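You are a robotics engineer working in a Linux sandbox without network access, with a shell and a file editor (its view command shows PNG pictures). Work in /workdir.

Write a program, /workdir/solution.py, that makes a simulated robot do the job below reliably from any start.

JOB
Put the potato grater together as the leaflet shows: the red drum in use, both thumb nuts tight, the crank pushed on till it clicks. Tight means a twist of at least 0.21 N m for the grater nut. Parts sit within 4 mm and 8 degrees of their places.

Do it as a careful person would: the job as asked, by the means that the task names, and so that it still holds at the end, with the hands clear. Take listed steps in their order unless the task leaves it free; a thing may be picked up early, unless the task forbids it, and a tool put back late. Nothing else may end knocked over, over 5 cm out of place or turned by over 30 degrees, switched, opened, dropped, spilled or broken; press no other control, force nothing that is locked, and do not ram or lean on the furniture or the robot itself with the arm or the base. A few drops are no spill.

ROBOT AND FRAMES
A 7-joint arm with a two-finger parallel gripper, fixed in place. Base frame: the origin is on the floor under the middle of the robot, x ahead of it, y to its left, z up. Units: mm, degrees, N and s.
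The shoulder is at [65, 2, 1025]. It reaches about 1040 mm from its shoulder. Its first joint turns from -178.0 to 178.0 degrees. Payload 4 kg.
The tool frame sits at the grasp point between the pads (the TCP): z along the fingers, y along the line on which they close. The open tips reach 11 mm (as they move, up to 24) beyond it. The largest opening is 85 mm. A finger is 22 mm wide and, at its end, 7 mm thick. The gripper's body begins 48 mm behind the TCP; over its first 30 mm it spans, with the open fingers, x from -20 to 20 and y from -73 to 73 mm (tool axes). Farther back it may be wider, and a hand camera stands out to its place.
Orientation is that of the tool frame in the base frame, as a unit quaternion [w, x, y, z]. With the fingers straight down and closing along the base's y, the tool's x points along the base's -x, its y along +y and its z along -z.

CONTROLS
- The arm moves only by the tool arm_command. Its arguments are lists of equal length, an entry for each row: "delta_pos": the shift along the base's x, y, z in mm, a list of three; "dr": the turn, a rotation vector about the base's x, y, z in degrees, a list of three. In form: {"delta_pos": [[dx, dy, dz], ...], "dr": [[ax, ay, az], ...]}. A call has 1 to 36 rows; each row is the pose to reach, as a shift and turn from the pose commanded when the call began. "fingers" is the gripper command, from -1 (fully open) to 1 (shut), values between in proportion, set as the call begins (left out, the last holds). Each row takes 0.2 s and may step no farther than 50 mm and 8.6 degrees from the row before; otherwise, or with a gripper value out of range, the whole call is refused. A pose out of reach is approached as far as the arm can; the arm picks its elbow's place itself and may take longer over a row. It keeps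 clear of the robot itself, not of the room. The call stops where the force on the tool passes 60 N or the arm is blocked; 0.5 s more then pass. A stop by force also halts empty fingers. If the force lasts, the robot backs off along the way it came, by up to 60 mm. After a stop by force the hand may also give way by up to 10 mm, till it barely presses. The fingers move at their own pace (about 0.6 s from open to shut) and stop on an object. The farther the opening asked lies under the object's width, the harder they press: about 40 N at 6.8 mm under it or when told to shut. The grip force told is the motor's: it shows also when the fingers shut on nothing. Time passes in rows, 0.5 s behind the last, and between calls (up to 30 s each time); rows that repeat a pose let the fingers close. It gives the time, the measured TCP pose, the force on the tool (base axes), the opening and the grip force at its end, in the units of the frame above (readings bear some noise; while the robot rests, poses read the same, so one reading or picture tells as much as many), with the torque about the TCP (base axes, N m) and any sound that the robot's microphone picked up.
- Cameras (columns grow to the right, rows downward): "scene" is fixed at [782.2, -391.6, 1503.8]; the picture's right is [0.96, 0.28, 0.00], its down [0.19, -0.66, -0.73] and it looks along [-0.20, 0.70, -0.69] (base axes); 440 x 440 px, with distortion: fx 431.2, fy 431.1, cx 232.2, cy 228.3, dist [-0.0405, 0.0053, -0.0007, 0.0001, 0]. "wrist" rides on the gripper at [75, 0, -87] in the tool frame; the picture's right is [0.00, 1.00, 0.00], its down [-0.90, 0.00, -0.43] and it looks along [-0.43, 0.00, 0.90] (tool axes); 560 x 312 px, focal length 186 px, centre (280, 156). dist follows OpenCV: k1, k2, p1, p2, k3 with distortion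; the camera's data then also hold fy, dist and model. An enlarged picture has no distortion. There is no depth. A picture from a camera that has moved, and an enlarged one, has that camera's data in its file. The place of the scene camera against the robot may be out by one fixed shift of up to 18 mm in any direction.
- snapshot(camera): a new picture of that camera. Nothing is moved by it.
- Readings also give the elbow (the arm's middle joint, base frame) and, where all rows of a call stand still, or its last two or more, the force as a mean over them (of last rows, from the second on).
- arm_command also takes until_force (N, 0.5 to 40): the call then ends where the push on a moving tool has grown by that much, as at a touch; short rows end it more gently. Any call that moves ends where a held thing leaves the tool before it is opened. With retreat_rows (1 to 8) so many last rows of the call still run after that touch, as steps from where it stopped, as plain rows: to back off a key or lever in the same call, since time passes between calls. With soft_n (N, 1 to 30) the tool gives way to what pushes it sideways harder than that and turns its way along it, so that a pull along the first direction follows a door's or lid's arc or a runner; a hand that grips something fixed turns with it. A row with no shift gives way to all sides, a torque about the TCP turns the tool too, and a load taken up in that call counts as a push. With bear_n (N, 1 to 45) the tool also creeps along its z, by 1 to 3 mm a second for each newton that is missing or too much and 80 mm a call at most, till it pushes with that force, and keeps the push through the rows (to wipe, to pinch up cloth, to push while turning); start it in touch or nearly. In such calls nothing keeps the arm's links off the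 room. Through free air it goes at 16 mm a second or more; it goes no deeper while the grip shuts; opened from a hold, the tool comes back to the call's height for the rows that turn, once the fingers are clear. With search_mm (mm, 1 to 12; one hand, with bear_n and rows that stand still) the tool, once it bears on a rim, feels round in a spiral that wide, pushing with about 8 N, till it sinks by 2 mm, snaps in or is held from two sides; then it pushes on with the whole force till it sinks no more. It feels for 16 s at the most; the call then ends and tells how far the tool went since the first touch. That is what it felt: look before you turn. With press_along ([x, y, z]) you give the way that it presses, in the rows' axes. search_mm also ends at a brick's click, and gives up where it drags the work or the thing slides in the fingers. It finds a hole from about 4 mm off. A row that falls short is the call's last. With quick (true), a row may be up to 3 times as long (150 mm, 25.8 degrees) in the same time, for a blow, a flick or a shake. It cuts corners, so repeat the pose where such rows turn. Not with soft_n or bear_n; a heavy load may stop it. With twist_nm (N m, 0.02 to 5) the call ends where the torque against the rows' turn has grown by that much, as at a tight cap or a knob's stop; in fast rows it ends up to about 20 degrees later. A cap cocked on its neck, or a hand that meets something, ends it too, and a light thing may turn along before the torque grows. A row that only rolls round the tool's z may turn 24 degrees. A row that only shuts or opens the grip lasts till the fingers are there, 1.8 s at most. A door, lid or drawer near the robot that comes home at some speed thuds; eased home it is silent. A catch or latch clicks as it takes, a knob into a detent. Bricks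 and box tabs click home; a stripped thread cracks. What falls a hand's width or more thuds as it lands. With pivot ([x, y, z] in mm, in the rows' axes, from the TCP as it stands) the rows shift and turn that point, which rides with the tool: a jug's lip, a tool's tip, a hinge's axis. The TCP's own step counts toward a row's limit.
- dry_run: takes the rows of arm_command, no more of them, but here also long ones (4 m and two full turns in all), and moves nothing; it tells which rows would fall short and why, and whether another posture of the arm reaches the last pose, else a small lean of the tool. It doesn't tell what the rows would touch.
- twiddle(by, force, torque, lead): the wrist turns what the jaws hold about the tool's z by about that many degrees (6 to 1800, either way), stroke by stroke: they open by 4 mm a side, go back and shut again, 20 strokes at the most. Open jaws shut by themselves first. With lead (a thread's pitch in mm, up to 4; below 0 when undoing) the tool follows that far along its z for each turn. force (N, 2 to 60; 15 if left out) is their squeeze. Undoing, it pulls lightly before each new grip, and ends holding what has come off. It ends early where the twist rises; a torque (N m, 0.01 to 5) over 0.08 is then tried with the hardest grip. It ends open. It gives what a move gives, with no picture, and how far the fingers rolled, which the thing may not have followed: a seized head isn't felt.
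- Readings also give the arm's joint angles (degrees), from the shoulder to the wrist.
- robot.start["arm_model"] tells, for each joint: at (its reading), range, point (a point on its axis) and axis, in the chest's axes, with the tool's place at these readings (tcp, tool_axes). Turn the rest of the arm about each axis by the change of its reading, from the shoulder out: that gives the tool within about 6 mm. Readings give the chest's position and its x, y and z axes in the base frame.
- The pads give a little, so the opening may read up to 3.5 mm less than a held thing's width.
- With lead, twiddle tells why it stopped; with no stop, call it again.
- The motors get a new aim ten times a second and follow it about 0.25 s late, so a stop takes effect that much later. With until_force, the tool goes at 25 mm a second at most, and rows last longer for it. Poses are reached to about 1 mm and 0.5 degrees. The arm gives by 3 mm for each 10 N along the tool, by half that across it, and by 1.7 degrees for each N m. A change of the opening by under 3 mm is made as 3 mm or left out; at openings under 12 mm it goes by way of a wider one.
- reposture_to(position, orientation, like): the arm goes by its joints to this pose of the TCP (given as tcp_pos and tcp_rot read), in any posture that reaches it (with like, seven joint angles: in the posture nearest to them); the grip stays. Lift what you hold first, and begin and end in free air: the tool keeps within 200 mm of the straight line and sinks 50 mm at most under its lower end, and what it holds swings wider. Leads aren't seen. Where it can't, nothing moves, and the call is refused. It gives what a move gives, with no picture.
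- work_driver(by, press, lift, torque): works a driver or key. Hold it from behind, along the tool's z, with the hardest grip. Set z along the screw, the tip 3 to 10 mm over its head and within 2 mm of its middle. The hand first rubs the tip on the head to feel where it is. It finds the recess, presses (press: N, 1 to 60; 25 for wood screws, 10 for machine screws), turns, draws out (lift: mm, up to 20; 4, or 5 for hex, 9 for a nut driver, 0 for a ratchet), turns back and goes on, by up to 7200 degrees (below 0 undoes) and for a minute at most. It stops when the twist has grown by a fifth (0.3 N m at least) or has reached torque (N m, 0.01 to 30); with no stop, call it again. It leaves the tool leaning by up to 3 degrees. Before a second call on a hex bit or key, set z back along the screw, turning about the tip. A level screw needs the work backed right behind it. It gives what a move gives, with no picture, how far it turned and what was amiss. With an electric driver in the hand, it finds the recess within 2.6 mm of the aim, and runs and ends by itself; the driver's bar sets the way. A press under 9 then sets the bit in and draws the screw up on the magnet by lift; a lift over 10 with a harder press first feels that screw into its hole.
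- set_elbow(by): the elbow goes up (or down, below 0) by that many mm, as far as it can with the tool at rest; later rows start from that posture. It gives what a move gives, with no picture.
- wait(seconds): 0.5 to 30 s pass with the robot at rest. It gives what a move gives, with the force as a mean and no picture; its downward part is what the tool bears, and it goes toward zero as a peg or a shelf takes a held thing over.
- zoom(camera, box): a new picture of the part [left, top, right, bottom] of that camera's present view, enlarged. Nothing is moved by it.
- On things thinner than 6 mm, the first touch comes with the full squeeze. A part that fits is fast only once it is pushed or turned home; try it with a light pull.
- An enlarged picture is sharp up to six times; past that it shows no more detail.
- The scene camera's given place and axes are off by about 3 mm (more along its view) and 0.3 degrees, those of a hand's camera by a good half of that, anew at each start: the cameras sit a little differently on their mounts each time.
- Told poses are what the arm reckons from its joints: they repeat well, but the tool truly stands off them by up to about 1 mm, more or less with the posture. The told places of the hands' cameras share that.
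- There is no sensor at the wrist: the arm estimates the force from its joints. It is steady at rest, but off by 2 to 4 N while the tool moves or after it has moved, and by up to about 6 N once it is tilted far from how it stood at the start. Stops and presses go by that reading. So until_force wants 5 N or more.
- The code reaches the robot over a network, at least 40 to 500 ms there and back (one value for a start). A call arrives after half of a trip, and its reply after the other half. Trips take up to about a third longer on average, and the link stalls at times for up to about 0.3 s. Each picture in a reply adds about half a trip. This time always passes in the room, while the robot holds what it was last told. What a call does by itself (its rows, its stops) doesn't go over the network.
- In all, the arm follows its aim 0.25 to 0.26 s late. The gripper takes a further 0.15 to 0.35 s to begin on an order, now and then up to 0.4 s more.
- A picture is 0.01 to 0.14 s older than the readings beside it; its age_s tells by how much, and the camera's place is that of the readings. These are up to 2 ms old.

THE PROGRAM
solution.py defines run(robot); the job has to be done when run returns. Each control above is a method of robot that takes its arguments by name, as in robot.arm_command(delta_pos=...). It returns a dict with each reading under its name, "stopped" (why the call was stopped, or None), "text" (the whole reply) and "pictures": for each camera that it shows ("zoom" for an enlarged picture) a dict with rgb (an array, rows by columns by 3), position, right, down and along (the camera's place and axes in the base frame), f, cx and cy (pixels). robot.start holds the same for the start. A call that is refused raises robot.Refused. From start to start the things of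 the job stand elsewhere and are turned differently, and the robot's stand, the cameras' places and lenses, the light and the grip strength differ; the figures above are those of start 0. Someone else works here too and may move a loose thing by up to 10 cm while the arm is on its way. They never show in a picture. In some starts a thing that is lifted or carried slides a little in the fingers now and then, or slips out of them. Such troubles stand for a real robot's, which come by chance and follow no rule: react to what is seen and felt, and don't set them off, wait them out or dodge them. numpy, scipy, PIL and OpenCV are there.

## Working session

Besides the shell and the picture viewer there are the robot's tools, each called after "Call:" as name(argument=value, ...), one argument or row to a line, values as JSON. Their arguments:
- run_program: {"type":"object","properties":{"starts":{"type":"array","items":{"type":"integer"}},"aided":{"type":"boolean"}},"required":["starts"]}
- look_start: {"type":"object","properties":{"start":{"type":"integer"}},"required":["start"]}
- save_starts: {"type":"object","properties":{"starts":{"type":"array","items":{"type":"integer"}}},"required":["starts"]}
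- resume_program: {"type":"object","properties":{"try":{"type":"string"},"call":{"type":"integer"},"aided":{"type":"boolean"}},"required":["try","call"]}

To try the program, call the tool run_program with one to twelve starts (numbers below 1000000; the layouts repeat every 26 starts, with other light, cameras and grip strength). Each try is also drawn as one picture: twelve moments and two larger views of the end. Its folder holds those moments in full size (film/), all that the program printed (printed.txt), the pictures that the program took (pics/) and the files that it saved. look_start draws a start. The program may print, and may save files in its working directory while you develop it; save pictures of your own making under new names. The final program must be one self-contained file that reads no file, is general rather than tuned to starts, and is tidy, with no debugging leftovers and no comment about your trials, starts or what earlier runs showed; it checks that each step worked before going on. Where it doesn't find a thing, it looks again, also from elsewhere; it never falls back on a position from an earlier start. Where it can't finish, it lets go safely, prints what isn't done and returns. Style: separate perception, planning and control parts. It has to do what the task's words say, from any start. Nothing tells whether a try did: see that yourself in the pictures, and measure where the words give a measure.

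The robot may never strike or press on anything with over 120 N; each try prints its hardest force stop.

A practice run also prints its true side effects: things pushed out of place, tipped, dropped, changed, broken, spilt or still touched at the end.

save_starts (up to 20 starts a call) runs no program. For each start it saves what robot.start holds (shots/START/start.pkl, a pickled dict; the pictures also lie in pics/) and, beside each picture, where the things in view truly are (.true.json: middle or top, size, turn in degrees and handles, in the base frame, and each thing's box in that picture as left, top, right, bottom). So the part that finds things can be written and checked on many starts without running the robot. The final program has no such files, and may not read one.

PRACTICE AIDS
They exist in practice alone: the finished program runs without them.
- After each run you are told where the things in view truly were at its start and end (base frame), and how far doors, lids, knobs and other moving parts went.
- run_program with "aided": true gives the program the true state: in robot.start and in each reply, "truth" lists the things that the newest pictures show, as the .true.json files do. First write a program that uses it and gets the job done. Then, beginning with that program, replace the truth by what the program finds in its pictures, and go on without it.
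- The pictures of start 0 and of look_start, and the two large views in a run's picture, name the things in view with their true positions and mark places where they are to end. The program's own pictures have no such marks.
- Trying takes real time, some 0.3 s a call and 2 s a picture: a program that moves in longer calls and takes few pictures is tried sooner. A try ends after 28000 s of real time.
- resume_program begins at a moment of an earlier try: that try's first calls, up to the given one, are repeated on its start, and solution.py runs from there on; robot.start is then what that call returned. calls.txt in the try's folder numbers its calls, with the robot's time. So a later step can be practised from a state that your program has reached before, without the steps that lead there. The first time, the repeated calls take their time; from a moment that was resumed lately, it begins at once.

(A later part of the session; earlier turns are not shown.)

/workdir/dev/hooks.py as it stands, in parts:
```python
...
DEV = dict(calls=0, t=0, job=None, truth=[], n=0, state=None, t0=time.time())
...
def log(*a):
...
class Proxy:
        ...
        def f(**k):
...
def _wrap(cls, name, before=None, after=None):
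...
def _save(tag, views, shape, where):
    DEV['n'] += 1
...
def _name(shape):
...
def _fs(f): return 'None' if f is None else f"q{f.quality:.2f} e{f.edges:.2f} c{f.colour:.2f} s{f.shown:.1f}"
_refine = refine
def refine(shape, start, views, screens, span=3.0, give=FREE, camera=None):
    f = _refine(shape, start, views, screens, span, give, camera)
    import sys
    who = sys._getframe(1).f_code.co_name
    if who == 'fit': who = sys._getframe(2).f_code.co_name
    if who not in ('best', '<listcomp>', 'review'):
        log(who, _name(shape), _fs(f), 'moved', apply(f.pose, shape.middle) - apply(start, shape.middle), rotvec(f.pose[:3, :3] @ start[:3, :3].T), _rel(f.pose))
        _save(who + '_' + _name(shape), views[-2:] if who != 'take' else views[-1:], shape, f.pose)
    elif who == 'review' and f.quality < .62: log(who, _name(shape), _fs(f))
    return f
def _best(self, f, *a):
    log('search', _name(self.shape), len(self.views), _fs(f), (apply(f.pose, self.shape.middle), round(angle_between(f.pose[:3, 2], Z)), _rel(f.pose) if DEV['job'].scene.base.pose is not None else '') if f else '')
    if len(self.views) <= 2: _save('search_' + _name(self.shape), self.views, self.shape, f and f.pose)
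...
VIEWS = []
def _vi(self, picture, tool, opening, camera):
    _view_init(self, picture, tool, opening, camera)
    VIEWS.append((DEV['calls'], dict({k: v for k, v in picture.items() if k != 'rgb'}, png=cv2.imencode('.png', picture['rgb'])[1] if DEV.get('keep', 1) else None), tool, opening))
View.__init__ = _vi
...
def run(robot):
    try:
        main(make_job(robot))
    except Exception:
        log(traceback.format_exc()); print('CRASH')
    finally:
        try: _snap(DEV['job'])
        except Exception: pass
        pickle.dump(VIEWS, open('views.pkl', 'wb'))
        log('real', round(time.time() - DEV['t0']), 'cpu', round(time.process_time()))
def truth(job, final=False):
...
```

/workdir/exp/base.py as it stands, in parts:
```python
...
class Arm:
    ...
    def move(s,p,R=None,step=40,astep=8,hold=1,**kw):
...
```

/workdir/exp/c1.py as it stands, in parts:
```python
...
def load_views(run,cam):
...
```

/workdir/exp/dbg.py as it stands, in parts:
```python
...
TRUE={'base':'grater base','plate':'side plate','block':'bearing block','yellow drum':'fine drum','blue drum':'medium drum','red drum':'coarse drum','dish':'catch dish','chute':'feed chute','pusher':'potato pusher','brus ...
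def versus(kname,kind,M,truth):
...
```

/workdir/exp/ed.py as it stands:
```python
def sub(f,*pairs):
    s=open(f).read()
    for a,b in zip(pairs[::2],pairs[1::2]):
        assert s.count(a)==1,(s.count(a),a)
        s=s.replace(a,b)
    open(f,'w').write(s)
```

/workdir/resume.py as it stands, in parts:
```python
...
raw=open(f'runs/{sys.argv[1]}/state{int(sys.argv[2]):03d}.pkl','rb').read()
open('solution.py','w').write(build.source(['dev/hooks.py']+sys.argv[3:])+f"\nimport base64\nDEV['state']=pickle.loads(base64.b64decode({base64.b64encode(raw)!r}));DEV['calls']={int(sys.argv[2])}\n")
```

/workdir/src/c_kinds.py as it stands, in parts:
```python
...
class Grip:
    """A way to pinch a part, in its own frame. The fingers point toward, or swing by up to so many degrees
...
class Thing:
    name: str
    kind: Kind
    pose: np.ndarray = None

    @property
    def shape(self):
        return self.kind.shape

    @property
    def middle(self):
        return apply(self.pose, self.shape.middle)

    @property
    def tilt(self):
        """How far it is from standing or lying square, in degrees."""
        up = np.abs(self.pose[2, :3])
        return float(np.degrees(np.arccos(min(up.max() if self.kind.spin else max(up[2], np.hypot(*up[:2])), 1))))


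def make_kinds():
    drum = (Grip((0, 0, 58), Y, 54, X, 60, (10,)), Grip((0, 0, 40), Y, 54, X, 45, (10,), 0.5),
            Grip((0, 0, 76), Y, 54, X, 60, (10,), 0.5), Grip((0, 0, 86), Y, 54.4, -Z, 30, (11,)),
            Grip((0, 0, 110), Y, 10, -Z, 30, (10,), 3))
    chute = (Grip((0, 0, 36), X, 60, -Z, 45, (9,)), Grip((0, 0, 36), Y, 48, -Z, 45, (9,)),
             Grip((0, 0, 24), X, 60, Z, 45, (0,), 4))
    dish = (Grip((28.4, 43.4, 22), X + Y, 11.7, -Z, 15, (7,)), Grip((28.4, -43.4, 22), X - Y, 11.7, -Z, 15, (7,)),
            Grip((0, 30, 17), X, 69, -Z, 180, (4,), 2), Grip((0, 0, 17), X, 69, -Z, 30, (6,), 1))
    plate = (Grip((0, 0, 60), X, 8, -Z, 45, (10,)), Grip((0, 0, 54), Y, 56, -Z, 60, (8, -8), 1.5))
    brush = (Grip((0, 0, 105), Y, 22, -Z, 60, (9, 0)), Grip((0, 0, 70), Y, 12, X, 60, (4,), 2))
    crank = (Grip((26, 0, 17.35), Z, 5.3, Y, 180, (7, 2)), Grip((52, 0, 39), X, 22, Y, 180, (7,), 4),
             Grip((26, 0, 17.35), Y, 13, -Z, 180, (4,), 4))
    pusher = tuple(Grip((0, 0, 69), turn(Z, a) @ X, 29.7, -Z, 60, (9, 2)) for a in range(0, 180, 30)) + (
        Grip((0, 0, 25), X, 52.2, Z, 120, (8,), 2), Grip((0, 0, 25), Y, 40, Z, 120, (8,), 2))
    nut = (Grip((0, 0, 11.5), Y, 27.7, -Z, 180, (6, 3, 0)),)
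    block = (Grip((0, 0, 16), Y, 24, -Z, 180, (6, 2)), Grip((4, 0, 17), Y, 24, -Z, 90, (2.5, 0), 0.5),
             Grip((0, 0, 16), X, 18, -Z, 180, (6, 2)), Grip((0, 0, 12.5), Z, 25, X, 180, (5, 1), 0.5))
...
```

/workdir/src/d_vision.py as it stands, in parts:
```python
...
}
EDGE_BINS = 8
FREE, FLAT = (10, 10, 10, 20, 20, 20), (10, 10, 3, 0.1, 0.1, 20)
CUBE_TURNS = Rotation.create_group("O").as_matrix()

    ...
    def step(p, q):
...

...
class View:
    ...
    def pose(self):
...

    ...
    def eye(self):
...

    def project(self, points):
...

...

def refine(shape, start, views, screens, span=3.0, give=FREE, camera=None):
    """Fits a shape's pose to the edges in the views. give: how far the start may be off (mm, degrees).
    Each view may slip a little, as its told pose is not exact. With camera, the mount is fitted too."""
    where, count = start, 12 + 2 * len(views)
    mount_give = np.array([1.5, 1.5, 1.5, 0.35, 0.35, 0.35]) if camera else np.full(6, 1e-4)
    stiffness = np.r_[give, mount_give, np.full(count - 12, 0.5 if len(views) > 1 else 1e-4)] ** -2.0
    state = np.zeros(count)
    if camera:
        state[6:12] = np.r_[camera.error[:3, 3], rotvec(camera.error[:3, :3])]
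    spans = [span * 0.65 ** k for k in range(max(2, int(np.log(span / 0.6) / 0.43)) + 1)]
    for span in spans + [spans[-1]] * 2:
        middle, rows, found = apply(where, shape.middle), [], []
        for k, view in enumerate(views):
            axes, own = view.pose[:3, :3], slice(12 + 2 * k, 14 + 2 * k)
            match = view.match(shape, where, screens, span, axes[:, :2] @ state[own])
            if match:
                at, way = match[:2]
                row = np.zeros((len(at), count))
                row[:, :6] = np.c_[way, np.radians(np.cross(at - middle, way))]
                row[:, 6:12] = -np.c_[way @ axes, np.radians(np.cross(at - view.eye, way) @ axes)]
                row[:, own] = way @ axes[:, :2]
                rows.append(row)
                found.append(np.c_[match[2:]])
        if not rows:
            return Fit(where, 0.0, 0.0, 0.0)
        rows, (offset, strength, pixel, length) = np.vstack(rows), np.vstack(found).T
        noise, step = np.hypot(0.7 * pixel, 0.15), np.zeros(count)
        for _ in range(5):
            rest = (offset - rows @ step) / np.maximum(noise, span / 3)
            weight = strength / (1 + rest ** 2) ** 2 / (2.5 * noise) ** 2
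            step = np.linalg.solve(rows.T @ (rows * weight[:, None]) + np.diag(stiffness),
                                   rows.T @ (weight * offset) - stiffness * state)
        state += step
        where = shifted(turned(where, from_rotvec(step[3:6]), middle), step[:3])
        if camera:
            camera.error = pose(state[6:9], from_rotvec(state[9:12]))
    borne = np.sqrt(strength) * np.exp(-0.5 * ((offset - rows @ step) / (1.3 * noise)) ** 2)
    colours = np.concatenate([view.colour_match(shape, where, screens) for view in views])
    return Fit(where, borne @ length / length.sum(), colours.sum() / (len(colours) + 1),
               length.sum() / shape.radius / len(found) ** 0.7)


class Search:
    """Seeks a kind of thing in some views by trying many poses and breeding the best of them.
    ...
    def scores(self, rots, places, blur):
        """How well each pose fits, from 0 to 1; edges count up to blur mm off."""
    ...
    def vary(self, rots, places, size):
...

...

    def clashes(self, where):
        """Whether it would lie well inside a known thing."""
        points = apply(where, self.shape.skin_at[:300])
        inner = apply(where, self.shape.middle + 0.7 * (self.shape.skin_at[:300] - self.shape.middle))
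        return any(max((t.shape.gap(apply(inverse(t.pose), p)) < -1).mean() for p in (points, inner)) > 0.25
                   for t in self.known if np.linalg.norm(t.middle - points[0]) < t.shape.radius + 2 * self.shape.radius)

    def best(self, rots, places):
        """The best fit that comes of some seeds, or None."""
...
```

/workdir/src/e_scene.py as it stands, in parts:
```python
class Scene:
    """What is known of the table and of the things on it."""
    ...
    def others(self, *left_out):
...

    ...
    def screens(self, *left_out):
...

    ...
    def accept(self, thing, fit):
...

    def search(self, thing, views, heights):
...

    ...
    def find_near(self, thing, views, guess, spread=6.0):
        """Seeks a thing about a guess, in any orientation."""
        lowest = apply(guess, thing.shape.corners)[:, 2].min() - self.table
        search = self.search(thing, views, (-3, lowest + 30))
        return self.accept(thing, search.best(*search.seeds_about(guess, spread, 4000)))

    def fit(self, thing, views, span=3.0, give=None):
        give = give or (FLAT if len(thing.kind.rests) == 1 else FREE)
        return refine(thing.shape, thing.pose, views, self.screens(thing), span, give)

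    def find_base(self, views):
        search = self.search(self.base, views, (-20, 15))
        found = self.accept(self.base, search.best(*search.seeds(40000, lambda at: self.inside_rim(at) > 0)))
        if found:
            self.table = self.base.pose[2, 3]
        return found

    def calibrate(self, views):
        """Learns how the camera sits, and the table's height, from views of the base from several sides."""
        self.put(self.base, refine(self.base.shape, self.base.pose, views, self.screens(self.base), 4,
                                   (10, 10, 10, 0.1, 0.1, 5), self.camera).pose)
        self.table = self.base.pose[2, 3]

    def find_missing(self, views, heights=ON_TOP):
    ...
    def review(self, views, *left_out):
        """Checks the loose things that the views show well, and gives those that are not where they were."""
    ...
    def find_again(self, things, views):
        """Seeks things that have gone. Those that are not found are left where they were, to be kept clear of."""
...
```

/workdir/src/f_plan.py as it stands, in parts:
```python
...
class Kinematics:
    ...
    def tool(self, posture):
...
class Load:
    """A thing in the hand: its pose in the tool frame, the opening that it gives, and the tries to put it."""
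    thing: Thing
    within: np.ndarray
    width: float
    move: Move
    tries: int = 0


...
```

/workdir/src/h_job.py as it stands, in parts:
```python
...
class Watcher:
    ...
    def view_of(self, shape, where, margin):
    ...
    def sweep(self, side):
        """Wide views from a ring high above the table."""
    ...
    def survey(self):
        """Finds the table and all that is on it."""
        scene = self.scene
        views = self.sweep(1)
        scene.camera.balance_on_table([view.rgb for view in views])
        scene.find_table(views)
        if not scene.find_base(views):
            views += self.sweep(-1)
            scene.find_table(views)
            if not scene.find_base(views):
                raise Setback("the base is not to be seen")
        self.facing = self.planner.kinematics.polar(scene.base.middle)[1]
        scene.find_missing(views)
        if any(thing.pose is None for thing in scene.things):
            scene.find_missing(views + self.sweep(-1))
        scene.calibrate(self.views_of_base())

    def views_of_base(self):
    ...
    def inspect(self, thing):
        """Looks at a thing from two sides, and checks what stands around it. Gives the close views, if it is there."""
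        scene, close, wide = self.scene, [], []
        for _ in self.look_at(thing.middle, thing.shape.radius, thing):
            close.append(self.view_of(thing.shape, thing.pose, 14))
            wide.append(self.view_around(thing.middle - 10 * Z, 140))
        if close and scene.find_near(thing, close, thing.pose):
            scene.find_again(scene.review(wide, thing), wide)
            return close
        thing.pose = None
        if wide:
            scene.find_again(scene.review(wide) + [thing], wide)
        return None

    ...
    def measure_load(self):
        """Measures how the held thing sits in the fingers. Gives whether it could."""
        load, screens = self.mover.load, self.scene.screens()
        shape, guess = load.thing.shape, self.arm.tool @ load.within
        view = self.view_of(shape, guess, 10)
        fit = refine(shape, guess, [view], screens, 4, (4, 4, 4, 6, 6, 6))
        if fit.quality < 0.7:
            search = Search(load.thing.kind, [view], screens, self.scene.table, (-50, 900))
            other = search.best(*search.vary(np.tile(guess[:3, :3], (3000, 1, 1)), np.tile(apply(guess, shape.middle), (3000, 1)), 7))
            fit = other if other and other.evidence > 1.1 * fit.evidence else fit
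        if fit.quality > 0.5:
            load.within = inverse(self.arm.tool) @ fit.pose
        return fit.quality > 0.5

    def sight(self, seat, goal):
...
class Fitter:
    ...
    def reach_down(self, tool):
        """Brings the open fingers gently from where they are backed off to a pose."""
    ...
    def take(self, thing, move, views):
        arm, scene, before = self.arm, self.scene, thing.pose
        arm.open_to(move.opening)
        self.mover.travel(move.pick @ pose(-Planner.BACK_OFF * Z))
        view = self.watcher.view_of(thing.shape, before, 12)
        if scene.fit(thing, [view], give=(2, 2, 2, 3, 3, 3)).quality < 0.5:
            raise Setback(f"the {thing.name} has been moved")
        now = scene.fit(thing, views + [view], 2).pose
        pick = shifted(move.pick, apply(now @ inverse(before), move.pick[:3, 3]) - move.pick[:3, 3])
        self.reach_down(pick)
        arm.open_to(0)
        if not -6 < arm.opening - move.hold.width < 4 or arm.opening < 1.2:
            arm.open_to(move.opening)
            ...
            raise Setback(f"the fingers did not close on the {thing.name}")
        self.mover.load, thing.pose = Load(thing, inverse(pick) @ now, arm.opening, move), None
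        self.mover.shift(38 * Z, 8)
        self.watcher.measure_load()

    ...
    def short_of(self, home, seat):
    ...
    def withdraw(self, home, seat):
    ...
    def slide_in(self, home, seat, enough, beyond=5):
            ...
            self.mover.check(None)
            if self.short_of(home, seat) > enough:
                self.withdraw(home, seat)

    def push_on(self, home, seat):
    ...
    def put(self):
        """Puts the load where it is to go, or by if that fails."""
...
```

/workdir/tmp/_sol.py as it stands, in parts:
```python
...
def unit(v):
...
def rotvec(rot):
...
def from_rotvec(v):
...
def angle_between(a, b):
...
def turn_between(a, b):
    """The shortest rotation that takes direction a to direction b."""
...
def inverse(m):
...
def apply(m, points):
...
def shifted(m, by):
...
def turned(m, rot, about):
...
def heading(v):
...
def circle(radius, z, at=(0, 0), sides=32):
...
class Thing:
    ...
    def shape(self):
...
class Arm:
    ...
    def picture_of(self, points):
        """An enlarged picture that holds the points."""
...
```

```bash
cd /workdir
cat > /tmp/e1.py <<'E'
import sys; sys.path.insert(0,'exp')
from ed import sub
sub('src/d_vision.py',
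'''def refine(shape, start, views, screens, span=3.0, give=FREE, camera=None):
    """Fits a shape's pose to the edges in the views. give: how far the start may be off (mm, degrees).
    Each view may slip a little, as its told pose is not exact. With camera, the mount is fitted too."""
    where, count = start, 12 + 2 * len(views)
    mount_give = np.array([1.5, 1.5, 1.5, 0.35, 0.35, 0.35]) if camera else np.full(6, 1e-4)
    stiffness = np.r_[give, mount_give, np.full(count - 12, 0.5 if len(views) > 1 else 1e-4)] ** -2.0
    state = np.zeros(count)
    if camera:
        state[6:12] = np.r_[camera.error[:3, 3], rotvec(camera.error[:3, :3])]
''',
'''def refine(shape, start, views, screens, span=3.0, give=FREE, frame=None, camera=None, slips=0.0):
    """Fits a shape's pose to the edges in the views. give: how far the start may be off (mm, degrees), along the
    base's axes or about a frame. Each view may slip a little, as its told pose is not exact; slips are first
    guesses at that. With camera, the mount is fitted too."""
    where, count = start, 12 + 2 * len(views)
    frame = pose(apply(start, shape.middle)) if frame is None else frame
    pivot, ways = apply(inverse(start), frame[:3, 3]), frame[:3, :3]
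    mount_give = np.array([2, 2, 2.5, 0.25, 0.25, 0.25]) if camera else np.full(6, 1e-4)
    stiffness = np.r_[give, mount_give, np.full(count - 12, 0.5 if len(views) > 1 else 1e-4)] ** -2.0
    state = np.zeros(count)
    state[12:] = np.ravel(slips)
    if camera:
        state[6:12] = np.r_[camera.error[:3, 3], rotvec(camera.error[:3, :3])]
''',
"middle, rows, found = apply(where, shape.middle), [], []","middle, rows, found = apply(where, pivot), [], []",
"row[:, :6] = np.c_[way, np.radians(np.cross(at - middle, way))]","row[:, :6] = np.c_[way @ ways, np.radians(np.cross(at - middle, way) @ ways)]",
"weight = strength / (1 + rest ** 2) ** 2 / (2.5 * noise) ** 2","weight = strength / (1 + rest ** 2) ** 2 / noise ** 2 / POINTS_PER_FACT",
"where = shifted(turned(where, from_rotvec(step[3:6]), middle), step[:3])","where = shifted(turned(where, from_rotvec(ways @ step[3:6]), middle), ways @ step[:3])",
"EDGE_BINS = 8\n","EDGE_BINS = 8\nPOINTS_PER_FACT = 40  # Neighbouring edge points err alike: so many of them count as one measurement.\n",
"FLAT = (10, 10, 10, 20, 20, 20), (10, 10, 3, 0.1, 0.1, 20)","FLAT = (10, 10, 10, 20, 20, 20), (10, 10, 3, 0.02, 0.02, 20)",
'''    def clashes(self, where):''','''    def slip(self, where):
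        """The shift along the picture's axes, up to 12 mm, at which a pose fits the first view best."""
        slips = np.array(list(itertools.product(np.arange(-12, 12.5), repeat=2)))
        places = apply(where, self.shape.middle) + slips @ self.views[0].pose[:3, :2].T
        rots = np.tile(where[:3, :3], (len(slips), 1, 1))
        return slips[(self.scores(rots, places, 1.5) + self.scores(rots, places, 4)).argmax()]

    def clashes(self, where):''')
sub('src/e_scene.py',
'''    def calibrate(self, views):
        """Learns how the camera sits, and the table's height, from views of the base from several sides."""
        self.put(self.base, refine(self.base.shape, self.base.pose, views, self.screens(self.base), 4,
                                   (10, 10, 10, 0.1, 0.1, 5), self.camera).pose)
        self.table = self.base.pose[2, 3]
''','''    def calibrate(self, views, survey):
        """Learns how the camera sits, and the table's height, from views of the base from several sides.
        Then corrects the poses that were taken from the survey."""
        base = self.base
        for span in (2.5, 2):
            slips = [self.search(base, [view], self.ON_TOP).slip(base.pose) for view in views]
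            base.pose = refine(base.shape, base.pose, views, self.screens(base), span, (10, 10, 10, 0.02, 0.02, 5),
                               camera=self.camera, slips=slips).pose
        self.table = base.pose[2, 3]
        for thing in self.others(base):
            view = min(survey, key=lambda view: np.linalg.norm(view.project(thing.middle)[0] - view.centre))
            thing.pose = shifted(thing.pose, apply(view.pose @ inverse(view.told), thing.middle) - thing.middle)
            self.accept(thing, self.fit(thing, survey))
''')
sub('src/h_job.py',
'''            scene.find_missing(views + self.sweep(-1))
        scene.calibrate(self.views_of_base())''','''            views += self.sweep(-1)
            scene.find_missing(views)
        scene.calibrate(self.views_of_base(), views)''')
E
python3 /tmp/e1.py
cat > exp/c4.py <<'E'
exec(open('/workdir/exp/c1.py').read().split("if __name__")[0])
for n in sys.argv[1:]:
    run=f'014_start{n}';f=sorted(glob.glob(f'runs/{run}/state*.pkl'))[0];st=pickle.load(open(f,'rb'));c0=int(f[-7:-4])
    S=Scene();S.camera.balance=st['balance'];S.table,S.rim=st['table'],st['rim'];A=[v for v in load_views(run,S.camera) if v.call<=c0];V=[v for v in A if v.width==560];W=[v for v in A if v.width!=560]
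    for t,p in zip(S.things,st['poses']): t.pose=p
    TT=json.load(open(f'shots/{n}/pics/000_scene.true.json'))['things'];T=[t for t in TT if t['name']=='grater base'][0]
    err=lambda:np.median([np.linalg.norm(r[0]) for t in S.others() for r in [versus(t.name,t.kind,t.pose,TT)] if r])
    e0=err();t0=time.time();S.calibrate(V,W);f=S.fit(S.base,V,1.5)
    print(n,f'e{f.edges:.2f}',S.base.pose[:3,3]-(*T['centre'][:2],740),f"{heading(S.base.pose[:3,0])-T['yaw']:.1f}",'cam',S.camera.error[:3,3],rotvec(S.camera.error[:3,:3]),f'others {e0:.1f}->{err():.1f} {time.time()-t0:.0f}s')
E
python3 exp/c4.py 0 1 2 3 4 6 & python3 exp/c4.py 7 8 9 10 11 12; wait
```

```text
7 e0.89 [-1.31 -0.56  1.39] 0.3 cam [-0.72 -1.43 -1.07] [ 0.09 -0.07  0.03] others 4.0->2.0 2s
8 e0.84 [-0.03  0.03  0.01] -0.2 cam [ 2.39 -0.59 -0.13] [0.04 0.22 0.01] others 4.6->7.8 3s
9 e0.87 [-0.87  0.77  0.81] -0.1 cam [-1.52 -0.68 -0.35] [ 0.03 -0.09 -0.03] others 3.4->1.4 2s
10 e0.88 [-0.7   0.3   1.27] -0.0 cam [-0.43 -0.54  0.97] [-0.    0.1   0.03] others 2.0->1.6 2s
11 e0.78 [0.15 1.01 1.33] -0.2 cam [-0.67 -0.    0.81] [ 0.01 -0.01  0.01] others 2.6->2.0 2s
12 e0.77 [1.17 0.26 1.12] 0.6 cam [ 0.97 -0.95 -0.08] [0.07 0.09 0.02] others 3.8->1.9 2s
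0 e0.88 [-0.7  -0.46  0.98] -0.3 cam [ 0.63 -1.11  0.73] [0.01 0.02 0.03] others 2.3->1.6 2s
1 e0.89 [-0.55 -0.16  0.37] 0.4 cam [-0.1  -0.13 -1.34] [-0.02 -0.04  0.05] others 2.2->1.6 2s
2 e0.89 [-0.25 -0.24  0.54] 0.3 cam [-1.47 -0.05  0.09] [-0.03 -0.01  0.03] others 2.1->0.9 2s
3 e0.88 [-0.13  0.87  1.05] -0.5 cam [-1.01 -0.8  -0.74] [ 0.02 -0.11  0.02] others 3.3->1.8 2s
4 e0.89 [ 0.16 -0.5   0.54] 0.4 cam [ 0.09 -1.57  0.15] [0.13 0.07 0.05] others 3.2->1.1 2s
6 e0.87 [ 0.15 -0.4   0.55] 0.4 cam [ 0.08 -0.49  0.41] [-0.02 -0.01  0.05] others 1.7->1.1 3s
```

```bash
cd /workdir; cat > /tmp/e2.py <<'E'
import sys; sys.path.insert(0,'exp')
from ed import sub
sub('src/e_scene.py',
'''        for thing in self.others(base):
            view = min(survey, key=lambda view: np.linalg.norm(view.project(thing.middle)[0] - view.centre))
            thing.pose = shifted(thing.pose, apply(view.pose @ inverse(view.told), thing.middle) - thing.middle)
            self.accept(thing, self.fit(thing, survey))
''','''        for thing in self.others(base):
            self.find_near(thing, survey, thing.pose, 4)
''',
'''        search = self.search(thing, views, (-3, lowest + 30))
''','''        search = self.search(thing, views, (-3, lowest + 30 if thing.kind.grips else 3))
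''',
'''        give = give or (FLAT if len(thing.kind.rests) == 1 else FREE)
        return refine(thing.shape, thing.pose, views, self.screens(thing), span, give)
''','''        give = give or (FLAT if thing.tilt < 0.3 or not thing.kind.grips else FREE)
        return refine(thing.shape, thing.pose, views, self.screens(thing), span, give)

    def square_up(self, thing, views):
        """Takes a thing that stands or lies nearly square as quite square, unless the views speak against that."""
        if thing.tilt < 7:
            square = turned(thing.pose, turn_between(thing.pose[:3, :3] @ thing.rest, Z), thing.middle)
            fit = refine(thing.shape, square, views, self.screens(thing), 2, FLAT)
            if fit.edges > self.fit(thing, views, 2, FREE).edges - 0.035:
                self.put(thing, fit.pose)
''')
sub('src/c_kinds.py',
'''    @property
    def tilt(self):
        """How far it is from standing or lying square, in degrees."""
        up = np.abs(self.pose[2, :3])
        return float(np.degrees(np.arccos(min(up.max() if self.kind.spin else max(up[2], np.hypot(*up[:2])), 1))))
''','''    @property
    def rest(self):
        """The direction, in its own frame, that would point up if it stood or lay square."""
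        up = self.pose[2, :3]
        sides = [X, Y] if self.kind.spin else [unit(up * (1, 1, 0))]
        return max((sign * way for way in (*sides, Z) for sign in (1, -1)), key=lambda way: way @ up)

    @property
    def tilt(self):
        return angle_between(self.rest, self.pose[2, :3])
''',
"plate = (Grip((0, 0, 60), X, 8, -Z, 45, (10,)), Grip((0, 0, 54), Y, 56, -Z, 60, (8, -8), 1.5))",
"plate = (Grip((0, 0, 54), Y, 56, -Z, 60, (18, 8, -8)), Grip((0, 0, 60), X, 8, -Z, 45, (22, 10), 2))")
sub('src/f_plan.py',
'''    """A thing in the hand: its pose in the tool frame, the opening that it gives, and the tries to put it."""
    thing: Thing
    within: np.ndarray
    width: float
    move: Move
    tries: int = 0
''','''    """A thing in the hand: its pose in the tool frame as last measured and as it was gripped or came to rest after
    a slide, the opening that it gives, and the tries to put it."""
    thing: Thing
    within: np.ndarray
    gripped: np.ndarray
    width: float
    move: Move
    tries: int = 0
''')
sub('src/d_vision.py',
'''    def clashes(self, where):''','''    def slides(self, where, pinch):
        """The likeliest poses of a held thing that has slid along the z of its pinch, or swung about the y."""
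        count, axes, middle = 4000, pinch[:3, :3], apply(where, self.shape.middle) - pinch[:3, 3]
        swing = self.random.normal(size=count) * self.random.choice((0, 3, 10, 30), count)
        turns = Rotation.from_rotvec(np.outer(swing, axes[:, 1]), degrees=True).as_matrix()
        shift = np.c_[self.random.normal(size=count) * self.random.choice((0.5, 3), count), np.zeros(count),
                      self.random.uniform(-20, 40, count)]
        rots, places = turns @ where[:3, :3], pinch[:3, 3] + turns @ middle + shift @ axes.T
        scores, poses = self.scores(rots, places, 2.5), []
        for _ in range(5):
            best = scores.argmax()
            poses.append(pose(places[best] - rots[best] @ self.shape.middle, rots[best]))
            scores[(np.abs(shift[:, 2] - shift[best, 2]) < 4) & (np.abs(swing - swing[best]) < 6)] = -1
        return poses

    def clashes(self, where):''')
sub('src/e_scene.py',
'''    def find_base(self, views):''','''    def fit_held(self, thing, gripped, view):
        """Fits a thing between the pads, which leave it little freedom but to slide down and to swing.
        Gives the fit, and whether the thing has slid from where it was gripped."""
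        across = view.tool[:3, 1]
        side = unit(np.cross(across, -Z))
        pinch = pose(view.tool[:3, 3], np.c_[side, across, np.cross(side, across)])

        def fit(start):
            return refine(thing.shape, start, [view], self.screens(), 2, HELD, pinch)

        still = fit(gripped)
        search = Search(thing.kind, [view], self.screens(), self.table, self.ANYWHERE)
        slid = max(map(fit, search.slides(gripped, pinch)), key=lambda other: other.evidence)
        return (slid, True) if slid.evidence > 1.2 * still.evidence and slid.quality > 0.5 else (still, False)

    def find_base(self, views):''')
sub('src/d_vision.py',
"FREE, FLAT = (10, 10, 10, 20, 20, 20), (10, 10, 3, 0.02, 0.02, 20)",
"FREE, FLAT, HELD = (10, 10, 10, 20, 20, 20), (10, 10, 3, 0.02, 0.02, 20), (0.25, 0.5, 1, 0.5, 0.7, 0.5)")
sub('src/h_job.py',
'''        load, screens = self.mover.load, self.scene.screens()
        shape, guess = load.thing.shape, self.arm.tool @ load.within
        view = self.view_of(shape, guess, 10)
        fit = refine(shape, guess, [view], screens, 4, (4, 4, 4, 6, 6, 6))
        if fit.quality < 0.7:
            search = Search(load.thing.kind, [view], screens, self.scene.table, (-50, 900))
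            other = search.best(*search.vary(np.tile(guess[:3, :3], (3000, 1, 1)), np.tile(apply(guess, shape.middle), (3000, 1)), 7))
            fit = other if other and other.evidence > 1.1 * fit.evidence else fit
        if fit.quality > 0.5:
            load.within = inverse(self.arm.tool) @ fit.pose
        return fit.quality > 0.5
''','''        load, tool = self.mover.load, self.arm.tool
        corners = apply(tool @ load.gripped, load.thing.shape.corners)
        picture = self.arm.picture_of(np.vstack([corners + way for way in (*circle(8, 0, sides=4), -20 * Z)]))
        fit, slid = self.scene.fit_held(load.thing, tool @ load.gripped, self.view(picture))
        if fit.quality > 0.45:
            load.within = inverse(tool) @ fit.pose
            load.gripped = load.within if slid else load.gripped
        return fit.quality > 0.45
''',
'''            scene.find_again(scene.review(wide, thing), wide)
            return close''','''            scene.square_up(thing, close)
            scene.find_again(scene.review(wide, thing), wide)
            return close''',
'''        self.mover.load, thing.pose = Load(thing, inverse(pick) @ now, arm.opening, move), None
''','''        within = inverse(move.hold.tool)
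        self.mover.load, thing.pose = Load(thing, within, within, arm.opening, move), None
''',
'''        pick = shifted(move.pick, apply(now @ inverse(before), move.pick[:3, 3]) - move.pick[:3, 3])
        self.reach_down(pick)
''','''        self.reach_down(shifted(move.pick, apply(now @ inverse(before), move.pick[:3, 3]) - move.pick[:3, 3]))
''',
'''            if self.short_of(home, seat) > enough:
                self.withdraw(home, seat)
''','''            if self.short_of(home, seat) > max(enough, 0.45 * seat.engage):
                self.withdraw(home, seat)
''')
sub('dev/hooks.py',
"if DEV.get('keep', 1) else None), tool, opening))","if DEV.get('keep', 1) else None), tool, opening, DEV['truth']))",
'''    if who not in ('best', '<listcomp>', 'review'):''','''    if who not in ('best', '<listcomp>', 'review', 'fit_held', 'square_up', 'calibrate') and give is not HELD:''',
"def refine(shape, start, views, screens, span=3.0, give=FREE, camera=None):\n    f = _refine(shape, start, views, screens, span, give, camera)",
"def refine(shape, start, views, screens, span=3.0, give=FREE, *a, **k):\n    f = _refine(shape, start, views, screens, span, give, *a, **k)",
'''def _best(self, f, *a):''','''TRUE = {'plate':'side plate','block':'bearing block','yellow drum':'fine drum','blue drum':'medium drum','red drum':'coarse drum','dish':'catch dish','chute':'feed chute','pusher':'potato pusher','brush':'drum brush','nut':'grater nut','crank':'grater crank', 'base': 'grater base'}
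HELDS = []
def _err(name, shape, where, axes=np.eye(3)):
    c = apply(where, shape.middle); L = [t for t in DEV['truth'] if t['name'] == TRUE.get(name)]
    if not L: return ''
    t = min(L, key=lambda t: np.linalg.norm(c - t['centre']))
    return f"err{axes.T @ (c - t['centre'])} t{angle_between(where[:3, 2], Z) - t['tilt']:.0f}"
def _held(self, r, thing, gripped, view):
    f, slid = r; T = view.tool[:3, :3]
    log('held', thing.name, 'SLID' * slid, _fs(f), 'moved', T.T @ (apply(f.pose, thing.shape.middle) - apply(gripped, thing.shape.middle)), T.T @ rotvec(f.pose[:3, :3] @ gripped[:3, :3].T), _err(thing.name, thing.shape, f.pose, T))
    _save('held_' + thing.name, [view], thing.shape, f.pose)
    HELDS.append((DEV['calls'], self.things.index(thing), gripped, [t.pose for t in self.things]))
_wrap(Scene, 'fit_held', after=_held)
_wrap(Scene, 'square_up', after=lambda s, r, t, v: log('square', t.name, round(t.tilt, 1), _err(t.name, t.shape, t.pose)))
def _best(self, f, *a):''',
"        pickle.dump(VIEWS, open('views.pkl', 'wb'))\n","        pickle.dump(VIEWS, open('views.pkl', 'wb')); pickle.dump(HELDS, open('helds.pkl', 'wb'))\n",
"    log('search', _name(self.shape)","    if len(self.views) <= 2 or f is None or f.quality < .6: log('search', _name(self.shape)")
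E
python3 /tmp/e2.py; python3 exp/c4.py 8 12 0 & python3 exp/t3.py 0 1 2 3; wait; python3 build.py dev/hooks.py; python3 -c "import solution" && rm -f log.txt
```

```text
0: pla(0,0,0) pla(0,0,0) dis(1,1,0) red(1,14,15) blo>spot(1,5,0) blo(11,45,45) blo>spot(5,31,30) blo(3,0,0) chu(2,15,15) nut(0,1,0) nut>spot(9,43,45) nut(0,0,0) <blue drum in way: socket> cra(5,1,0) pus(1,7,15) bru(0,2,0) blu(0,0,0) yel(0,1,0) 8s
1: pla(0,1,0) pla(0,0,0) dis(1,0,0) red(2,14,15) blo(3,2,0) blo(3,4,0) chu(1,15,15) nut>spot(8,2,45) nut(1,0,0) nut>spot(5,16,30) nut(1,0,0) cra(9,2,0) pus(0,1,0) bru(0,1,0) blu(0,0,0) yel(0,1,0) 5s
2: pla(1,15,15) pla(2,15,15) dis(2,1,0) red(1,15,15) blo(3,1,0) blo(12,45,45) chu(0,0,0) nut(0,1,0) nut>spot(2,11,15) nut(1,0,0) cra(5,1,0) pus(0,1,0) bru(0,5,0) blu(1,0,0) yel(14,32,60) 3s
3: pla(0,0,0) pla(0,0,0) dis(1,1,0) red(1,16,15) blo(3,5,0) blo(3,7,0) chu(0,2,0) nut>spot(8,12,45) nut(0,0,0) nut>spot(2,14,15) nut(0,0,0) cra(3,2,30) pus(0,0,0) bru(0,0,0) blu(0,0,0) yel>cradle(2,15,0) yel(12,45,45) 4s
8 e0.84 [-0.03  0.03  0.01] -0.2 cam [ 2.39 -0.59 -0.13] [0.04 0.22 0.01] others 4.6->1.2 14s
12 e0.77 [1.17 0.26 1.12] 0.6 cam [ 0.97 -0.95 -0.08] [0.07 0.09 0.02] others 3.8->1.8 9s
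0 e0.88 [-0.7  -0.46  0.98] -0.3 cam [ 0.63 -1.11  0.73] [0.01 0.02 0.03] others 2.3->1.7 8s
```

Call:
run_program(
  starts=[1,3],
  aided=true,
)

```text
start 1: the program ran to its end; ended at 1943 s after 1034 calls; force stops 0; side effects: none; picture: runs/015_start1/film.png
truly, at the start (base frame, mm): grater base middle [385.0, -168.0, 807.0], turned 108.0 degrees; side plate middle [352.0, 94.0, 794.0], turned -80.0 degrees; bearing block middle [312.0, -570.0, 762.0], turned -46.0 degrees; fine drum middle [588.0, 143.0, 818.0], turned 89.0 degrees; side plate middle [362.0, 35.0, 794.0], turned -80.0 degrees; bearing block middle [459.0, -486.0, 762.0], turned -115.0 degrees; medium drum middle [557.0, 53.0, 818.0], turned -58.0 degrees; catch dish middle [345.0, 190.0, 765.0], turned -80.0 degrees; coarse drum middle [328.0, -430.0, 778.0], turned 180.0 degrees; feed chute middle [571.0, -514.0, 774.0], turned 162.0 degrees; potato pusher middle [465.0, 186.0, 788.0], turned -96.0 degrees; drum brush middle [482.0, 107.0, 810.0], turned -80.0 degrees; grater nut middle [374.0, -590.0, 752.0], turned 9.0 degrees; grater nut middle [458.0, -591.0, 751.0], turned 172.0 degrees; grater crank middle [431.0, -429.0, 761.0], turned 0.0 degrees; parts board middle [455.0, -460.0, 747.0], turned -90.0 degrees
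truly, at the end (base frame, mm): grater base middle [465.0, -95.0, 813.0], turned 80.0 degrees; side plate middle [464.0, -101.0, 803.0], turned 80.0 degrees; bearing block middle [482.0, -11.0, 850.0], turned -100.0 degrees; fine drum middle [588.0, 143.0, 818.0], turned 89.0 degrees; side plate middle [480.0, -9.0, 805.0], turned 80.0 degrees; bearing block middle [466.0, -103.0, 848.0], turned -100.0 degrees; medium drum middle [633.0, 65.0, 777.0], turned -76.0 degrees; catch dish middle [475.0, -54.0, 775.0], turned -99.0 degrees; coarse drum middle [475.0, -49.0, 831.0], turned -9.0 degrees; feed chute middle [475.0, -57.0, 887.0], turned 80.0 degrees; potato pusher middle [465.0, 186.0, 788.0], turned -96.0 degrees; drum brush middle [481.0, 107.0, 810.0], turned -80.0 degrees; grater nut middle [410.0, -46.0, 880.0], turned 173.0 degrees; grater nut middle [540.0, -69.0, 874.0], turned 3.0 degrees; grater crank middle [488.0, 34.0, 807.0], turned 145.0 degrees; socket board middle [455.0, 143.0, 757.0], turned -80.0 degrees
Stopped, as the arm fell short. Not fitted: crank, pusher, brush, blue drum, yellow drum.

start 3: the program ran to its end; ended at 1964 s after 1149 calls; force stops 0; side effects: none; picture: runs/015_start3/film.png
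truly, at the start (base frame, mm): grater base middle [494.0, -102.0, 807.0], turned -24.0 degrees; side plate middle [349.0, 152.0, 794.0], turned -87.0 degrees; bearing block middle [292.0, -490.0, 762.0], turned 171.0 degrees; fine drum middle [709.0, 203.0, 768.0], turned 158.0 degrees; side plate middle [352.0, 92.0, 794.0], turned -87.0 degrees; bearing block middle [393.0, -461.0, 762.0], turned 85.0 degrees; medium drum middle [477.0, 73.0, 818.0], turned 132.0 degrees; catch dish middle [353.0, 247.0, 765.0], turned -87.0 degrees; coarse drum middle [329.0, -380.0, 778.0], turned -180.0 degrees; feed chute middle [560.0, -380.0, 774.0], turned 0.0 degrees; potato pusher middle [468.0, 253.0, 788.0], turned -87.0 degrees; drum brush middle [479.0, 149.0, 810.0], turned -87.0 degrees; grater nut middle [490.0, -539.0, 753.0], turned -33.0 degrees; grater nut middle [600.0, -498.0, 759.0], turned -90.0 degrees; grater crank middle [431.0, -379.0, 761.0], turned 0.0 degrees; parts board middle [455.0, -410.0, 747.0], turned -90.0 degrees
truly, at the end (base frame, mm): grater base middle [496.0, -144.0, 807.0], turned -39.0 degrees; side plate middle [490.0, -140.0, 798.0], turned 141.0 degrees; bearing block middle [564.0, -200.0, 843.0], turned 141.0 degrees; fine drum middle [733.0, 193.0, 767.0], turned 158.0 degrees; side plate middle [563.0, -199.0, 798.0], turned 141.0 degrees; bearing block middle [490.0, -141.0, 843.0], turned 141.0 degrees; medium drum middle [477.0, 73.0, 818.0], turned 132.0 degrees; catch dish middle [526.0, -170.0, 769.0], turned 137.0 degrees; coarse drum middle [537.0, -178.0, 825.0], turned -129.0 degrees; feed chute middle [527.0, -170.0, 881.0], turned 141.0 degrees; potato pusher middle [468.0, 253.0, 788.0], turned -87.0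 degrees; drum brush middle [479.0, 149.0, 810.0], turned -87.0 degrees; grater nut middle [485.0, -221.0, 871.0], turned 147.0 degrees; grater nut middle [569.0, -119.0, 871.0], turned -31.0 degrees; grater crank middle [601.0, -232.0, 799.0], turned -129.0 degrees; potato grater leaflet middle [818.0, -48.0, 873.0], turned -98.0 degrees
Stopped, as there is no way to take the crank. Not fitted: crank, pusher, brush, blue drum, yellow drum.
```

```bash
cd /workdir; python3 lg.py '015_start*' -s | cut -c1-150 | awk '{k=$2 $3 $4 $5; if(k!=p1&&k!=p2) print; p2=p1; p1=k}' | head -120
```

```text
== runs/015_start1/log.txt
51 PLAN plate (plate 0.2 open 74 w 56 tcp [0. 0. 56.]) lean 0 0)
77 TRUTH 1 worst 1.0 baseoff [-0.5 -0.2 0.4] 
84 PLAN plate (plate 0.4 open 74 w 56 tcp [0. 0. 56.]) lean 0 0)
111 TRUTH 2 worst 1.3 baseoff [-0.5 -0.2 0.4] 
118 PLAN dish (dish 1.2 open 29.7 w 11.7 tcp [28.4 -43.4 39.5]) lean 0 0)
150 PLAN dish (spot 0.7 open 29.7 w 11.7 tcp [31.6 -40.2 38.9]) lean 13 15)
157 SETBACK the fingers did not close on the dish
167 PLAN dish (spot 0.8 open 29.7 w 11.7 tcp [31.6 -40.2 38.9]) lean 13 15)
184 PLAN dish (spot 0.9 open 29.7 w 11.7 tcp [31.6 -40.2 38.9]) lean 12 15)
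200 PLAN dish (dish 3.0 open 29.7 w 11.7 tcp [28.4 43.4 39.5]) lean 0 0)
207 PLAN dish (dish 2.7 open 14.8 w 14.8 tcp [29.6 42.2 33.8]) lean False 1)
228 PLAN dish (dish 3.5 open 29.7 w 11.7 tcp [28.4 -43.4 39.5]) lean 2 0)
235 PLAN dish (dish 0.4 open 14.8 w 14.8 tcp [24.8 -47.1 47. ]) lean False 2)
241 SETBACK the dish has slid in the fingers
263 TRUTH 3 worst 2.6 baseoff [-0.5 -0.2 0.4] dish[-2.6 0. 0.1]t0
270 PLAN red drum (red drum 1.8 open 72 w 54 tcp [-10.1 0.  37.3]) lean 21 15)
297 TRUTH 4 worst 2.6 baseoff [-0.5 -0.2 0.4] dish[-2.6 0. 0.1]t0
303 PLAN block (block 2.9 open 42 w 24 tcp [4.  0.  38.7]) lean 0 0)
311 SETBACK the fingers did not close on the block
355 TRUTH 5 worst 2.6 baseoff [-0.5 -0.2 0.4] dish[-2.6 0. 0.1]t0
361 PLAN block (block 2.6 open 42 w 24 tcp [4.  0.  41.2]) lean 0 0)
389 TRUTH 6 worst 2.6 baseoff [-0.5 -0.2 0.4] dish[-2.6 0. 0.1]t0
396 PLAN chute (chute 0.8 open 66 w 48 tcp [3.2 0.  48.1]) lean 15 15)
421 TRUTH 7 worst 2.6 baseoff [-0.5 -0.2 0.4] dish[-2.6 0. 0.1]t0
427 PLAN nut (spot 4.6 open 45.7 w 27.7 tcp [6.2 0.  34.6]) lean 9 15)
450 PLAN nut (nut 0.9 open 45.7 w 27.7 tcp [0.  0.  29.4]) lean 0 0)
483 TRUTH 8 worst 2.6 baseoff [-0.5 -0.2 0.4] dish[-2.6 0. 0.1]t0
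490 PLAN nut (spot 8.1 open 45.7 w 27.7 tcp [-16.9 0.  28.4]) lean 1 45)
514 PLAN nut (nut 0.8 open 45.7 w 27.7 tcp [0.  0.  29.4]) lean 0 0)
522 SETBACK the nut slipped out
535 PLAN nut (nut 4.1 open 45.7 w 27.7 tcp [0.  0.  32.4]) lean 0 0)
566 TRUTH 9 worst 2.6 baseoff [-0.5 -0.2 0.4] dish[-2.6 0. 0.1]t0
573 PLAN crank (crank 8.7 open 40 w 22 tcp [52.  17.3 39. ]) lean 0 0)
580 SETBACK the crank slipped out
594 PLAN crank (crank 8.6 open 40 w 22 tcp [52.  17.3 39. ]) lean 0 0)
696 PLAN crank (crank 7.5 open 40 w 22 tcp [52.  -17.3 39. ]) lean 0 0)
703 PLAN crank (crank 5.3 open 22.0 w 22.0 tcp [52.1 -40.1 26.2]) lean False 35)
704 SETBACK the crank slipped out
816 SETBACK the crank is not to be seen
824 PLAN crank None
824 SETBACK there is no way to take the crank
929 SETBACK the crank is not to be seen
937 PLAN crank None
937 SETBACK there is no way to take the crank
990 PLAN crank (spot 11.4 open 40 w 22 tcp [52.  14.9 30.4]) lean 37 30)
998 SETBACK the crank slipped out
1011 SETBACK the arm fell short
1034 real 2172 cpu 138

== runs/015_start3/log.txt
50 PLAN plate (plate 0.1 open 74 w 56 tcp [0. 0. 56.]) lean 0 0)
77 TRUTH 1 worst 0.6 baseoff [-0.1 0.9 0.6] 
83 PLAN plate (plate 0.2 open 74 w 56 tcp [0. 0. 56.]) lean 0 0)
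109 TRUTH 2 worst 0.8 baseoff [-0.1 0.9 0.6] 
116 PLAN dish (dish 1.0 open 29.7 w 11.7 tcp [28.4 43.4 39.5]) lean 1 0)
122 SETBACK the dish slipped out
143 PLAN dish (dish 0.5 open 14.8 w 14.8 tcp [28.9 43.  35.8]) lean False 3)
147 SETBACK the dish has slid in the fingers
149 PLAN dish (dish 1.8 open 14.8 w 14.8 tcp [25.4 46.4 39.7]) lean False 2)
161 PLAN dish None
161 PLAN dish (spot 0.1 open 14.8 w 14.8 tcp [24.1 47.6 39.2]) lean False 9)
163 SETBACK the dish has slid in the fingers
180 PLAN dish (dish 1.0 open 29.7 w 11.7 tcp [28.4 43.4 39.5]) lean 1 0)
187 PLAN dish (dish 0.6 open 14.8 w 14.8 tcp [29.  43.  35.9]) lean False 3)
191 SETBACK the dish has slid in the fingers
193 PLAN dish None
193 PLAN dish (spot 0.3 open 14.8 w 14.8 tcp [24.  47.9 44. ]) lean False 14)
195 SETBACK the dish has slid in the fingers
197 PLAN dish (spot 0.0 open 14.8 w 14.8 tcp [26. 46. 42.]) lean False 2)
203 PLAN dish (spot 0.1 open 14.8 w 14.8 tcp [25.4 46.6 42.4]) lean False 8)
218 PLAN dish (dish 1.0 open 29.7 w 11.7 tcp [28.4 43.4 39.5]) lean 1 0)
246 TRUTH 3 worst 1.5 baseoff [-1.1 0.9 0.6] 
252 PLAN red drum (red drum 1.3 open 72 w 54 tcp [-10.1 0.  78.7]) lean 15 15)
268 SETBACK the base is not where it was
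292 TRUTH 4 worst 1.5 baseoff [-1.1 0.9 0.6] 
298 PLAN block (block 2.1 open 42 w 24 tcp [4.  0.  41.2]) lean 0 0)
326 TRUTH 5 worst 1.5 baseoff [-1.1 0.9 0.6] 
333 PLAN block (block 3.1 open 42 w 24 tcp [4.  0.  38.7]) lean 0 0)
361 TRUTH 6 worst 1.5 baseoff [-1.1 0.9 0.6] 
367 PLAN chute (chute 0.0 open 78 w 60 tcp [0.  0.  46.1]) lean 0 0)
392 TRUTH 7 worst 1.5 baseoff [-1.1 0.9 0.6] 
399 PLAN nut (spot 7.8 open 45.7 w 27.7 tcp [-16.9 0.  28.4]) lean 22 45)
421 PLAN nut (nut 0.3 open 45.7 w 27.7 tcp [0.  0.  29.4]) lean 2 0)
452 TRUTH 8 worst 1.5 baseoff [-1.1 0.9 0.6] 
459 PLAN nut (spot 1.6 open 45.7 w 27.7 tcp [5.4 0.  31.7]) lean 15 15)
483 PLAN nut (nut 0.3 open 45.7 w 27.7 tcp [0.  0.  29.4]) lean 0 0)
517 TRUTH 9 worst 1.5 baseoff [-1.1 0.9 0.6] 
523 PLAN crank (crank 3.7 open 23.3 w 5.3 tcp [26.  17.4 17.4]) lean 0 30)
531 SETBACK the crank slipped out
615 PLAN crank None
615 SETBACK there is no way to take the crank
673 PLAN crank (crank 5.4 open 40 w 22 tcp [52.  -17.3 39. ]) lean 16 0)
680 PLAN crank (crank 1.5 open 22.0 w 22.0 tcp [52.  -12.7 38.1]) lean False 14)
681 SETBACK stopped in row 7: the arm was blocked; the commanded pose is now the measured one
688 SETBACK the crank slipped out
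793 SETBACK the crank is not to be seen
1122 PLAN crank None
1122 SETBACK there is no way to take the crank
1149 real 2240 cpu 145
```

```bash
cd /workdir; python3 lg.py 015_start3 519 545 -a | cut -c1-230; python3 lg.py 015_start1 570 582 -a | cut -c1-230
```

```text
== runs/015_start3/log.txt
521  . 14 [446.0 -433.0 843.0] F [-0.6 1.9 0.5] w 85.2 
523 search crank 2 q0.82 e0.84 c0.78 s7.2 ([431.6 -378.4 762.2]) 90 [22.9 -262.5 21.6] z[0.42 -0.91 0.0])
523 square crank 0.0 err[0.6 0.6 1.2] t-0
523 PLAN crank (crank 3.7 open 23.3 w 5.3 tcp [26.  17.4 17.4]) lean 0 30)
524  . 1 {fingers: 0.45} [445.9 -433.0 843.2] F [-0.7 2.2 1.4] w 23.2 
525  . 16 [431.8 -367.0 825.7] F [-0.9 1.8 -0.4] w 23.2 
526 take crank q0.91 e0.91 c0.92 s5.0 moved [0.2 -0.2 0.1] [-0.1 0.1 -0.1] [23.2 -262.5 21.7] z[0.41 -0.91 0.0]
526 take crank q0.85 e0.86 c0.83 s7.7 moved [0.1 -0.1 0.1] [0. 0. -0.] [23. -262.5 21.7] z[0.41 -0.91 -0.0]
527  . 11 {until_force: 9} [431.5 -366.0 778.7] F [0.0 2.1 0.1] w 23.2 
528  . 1 {fingers: 1.0} [431.6 -366.0 779.0] F [0.0 2.1 0.0] w 5.6 
529  . 6 [431.5 -366.8 817.3] F [-0.8 2.3 -1.0] w 5.6 
530 held crank q0.88 e0.88 c0.87 s3.2 moved [-0. -0. -0.2] [-0. 0. 0.] err[0.4 -0.7 -1. ] t0
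531  . 21 [476.8 -335.9 923.3] F [-1.2 1.1 0.3] w 0.0 heard: thud|stopped in row 8: the held thing left the tool; the commanded pose is now the measured one
531 SETBACK the crank slipped out
532  . 2 [476.7 -335.9 923.1] F [-0.7 1.8 -0.7] w 0.0 
533  . 4 [476.1 -335.8 947.6] F [-0.9 1.4 0.1] w 0.0 
534  . 4 [546.1 -307.9 873.9] F [-0.4 2.0 -0.6] w 0.0 
535  . 1 {fingers: -1.0} [546.1 -308.2 873.5] F [-1.7 0.8 -0.1] w 85.2 
537  . 14 [503.7 -405.1 873.6] F [-0.8 1.9 -0.5] w 85.2 
538 search crank 2 q0.84 e0.88 c0.77 s6.7 ([418.8 -384.3 761.8]) 90 [15.2 -270.2 21.2] z[0.34 -0.94 -0.0])
539  . 4 [432.1 -440.0 843.6] F [-1.3 2.7 0.1] w 85.2 
542  . 14 [475.1 -370.6 843.3] F [-0.1 2.2 0.0] w 85.2 
544 search crank 2 q0.83 e0.86 c0.78 s7.1 ([418.9 -384.5 762.1]) 90 [15.4 -270.2 21.5] z[0.33 -0.94 0.0])
544 square crank 0.0 err[0.9 0.5 1.1] t-0
544 PLAN crank (crank 3.7 open 23.3 w 5.3 tcp [31.8 21.7 17.4]) lean 15 15)
545  . 1 {fingers: 0.45} [474.6 -371.6 843.5] F [-1.2 2.3 1.6] w 23.6 
== runs/015_start1/log.txt
570  . 14 [469.6 -473.3 841.5] F [-0.1 2.7 -1.3] w 85.2 
573 search crank 2 q0.87 e0.88 c0.85 s7.6 ([430.8 -428.1 761.7]) 90 [-225.6 53.9 21.5] z[-0.95 0.31 0.0])
573 square crank 0.0 err[-0.1 0.9 0.8] t0
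573 PLAN crank (crank 8.7 open 40 w 22 tcp [52.  17.3 39. ]) lean 0 0)
574  . 1 {fingers: 0.06} [469.8 -473.1 841.6] F [-1.0 0.6 -0.4] w 40.4 
575  . 7 [456.8 -437.7 824.4] F [-0.5 2.3 -0.7] w 40.4 
577 take crank q0.82 e0.82 c0.82 s4.6 moved [0.2 -0.4 -0. ] [0.3 0.1 -0.3] [-225.9 53.6 21.6] z[-0.95 0.31 -0.01]
577 take crank q0.84 e0.84 c0.85 s7.9 moved [0. -0.1 -0.1] [0. 0. -0.1] [-225.7 53.8 21.4] z[-0.95 0.31 0.0]
578  . 11 {until_force: 9} [457.1 -437.0 779.2] F [-0.6 1.2 1.1] w 40.4 
579  . 1 {fingers: 1.0} [457.2 -437.1 779.5] F [-0.5 1.2 1.2] w 22.0 
580  . 6 [457.7 -437.5 817.4] F [-1.8 0.3 -1.3] w 0.0 stopped in row 6: the held thing left the tool; the commanded pose is now the measured one
580 SETBACK the crank slipped out
581  . 2 [457.7 -437.5 817.3] F [-2.2 0.3 -1.7] w 0.0 
582  . 4 [457.3 -437.5 842.3] F [-0.4 1.7 -1.0] w 0.0 
```

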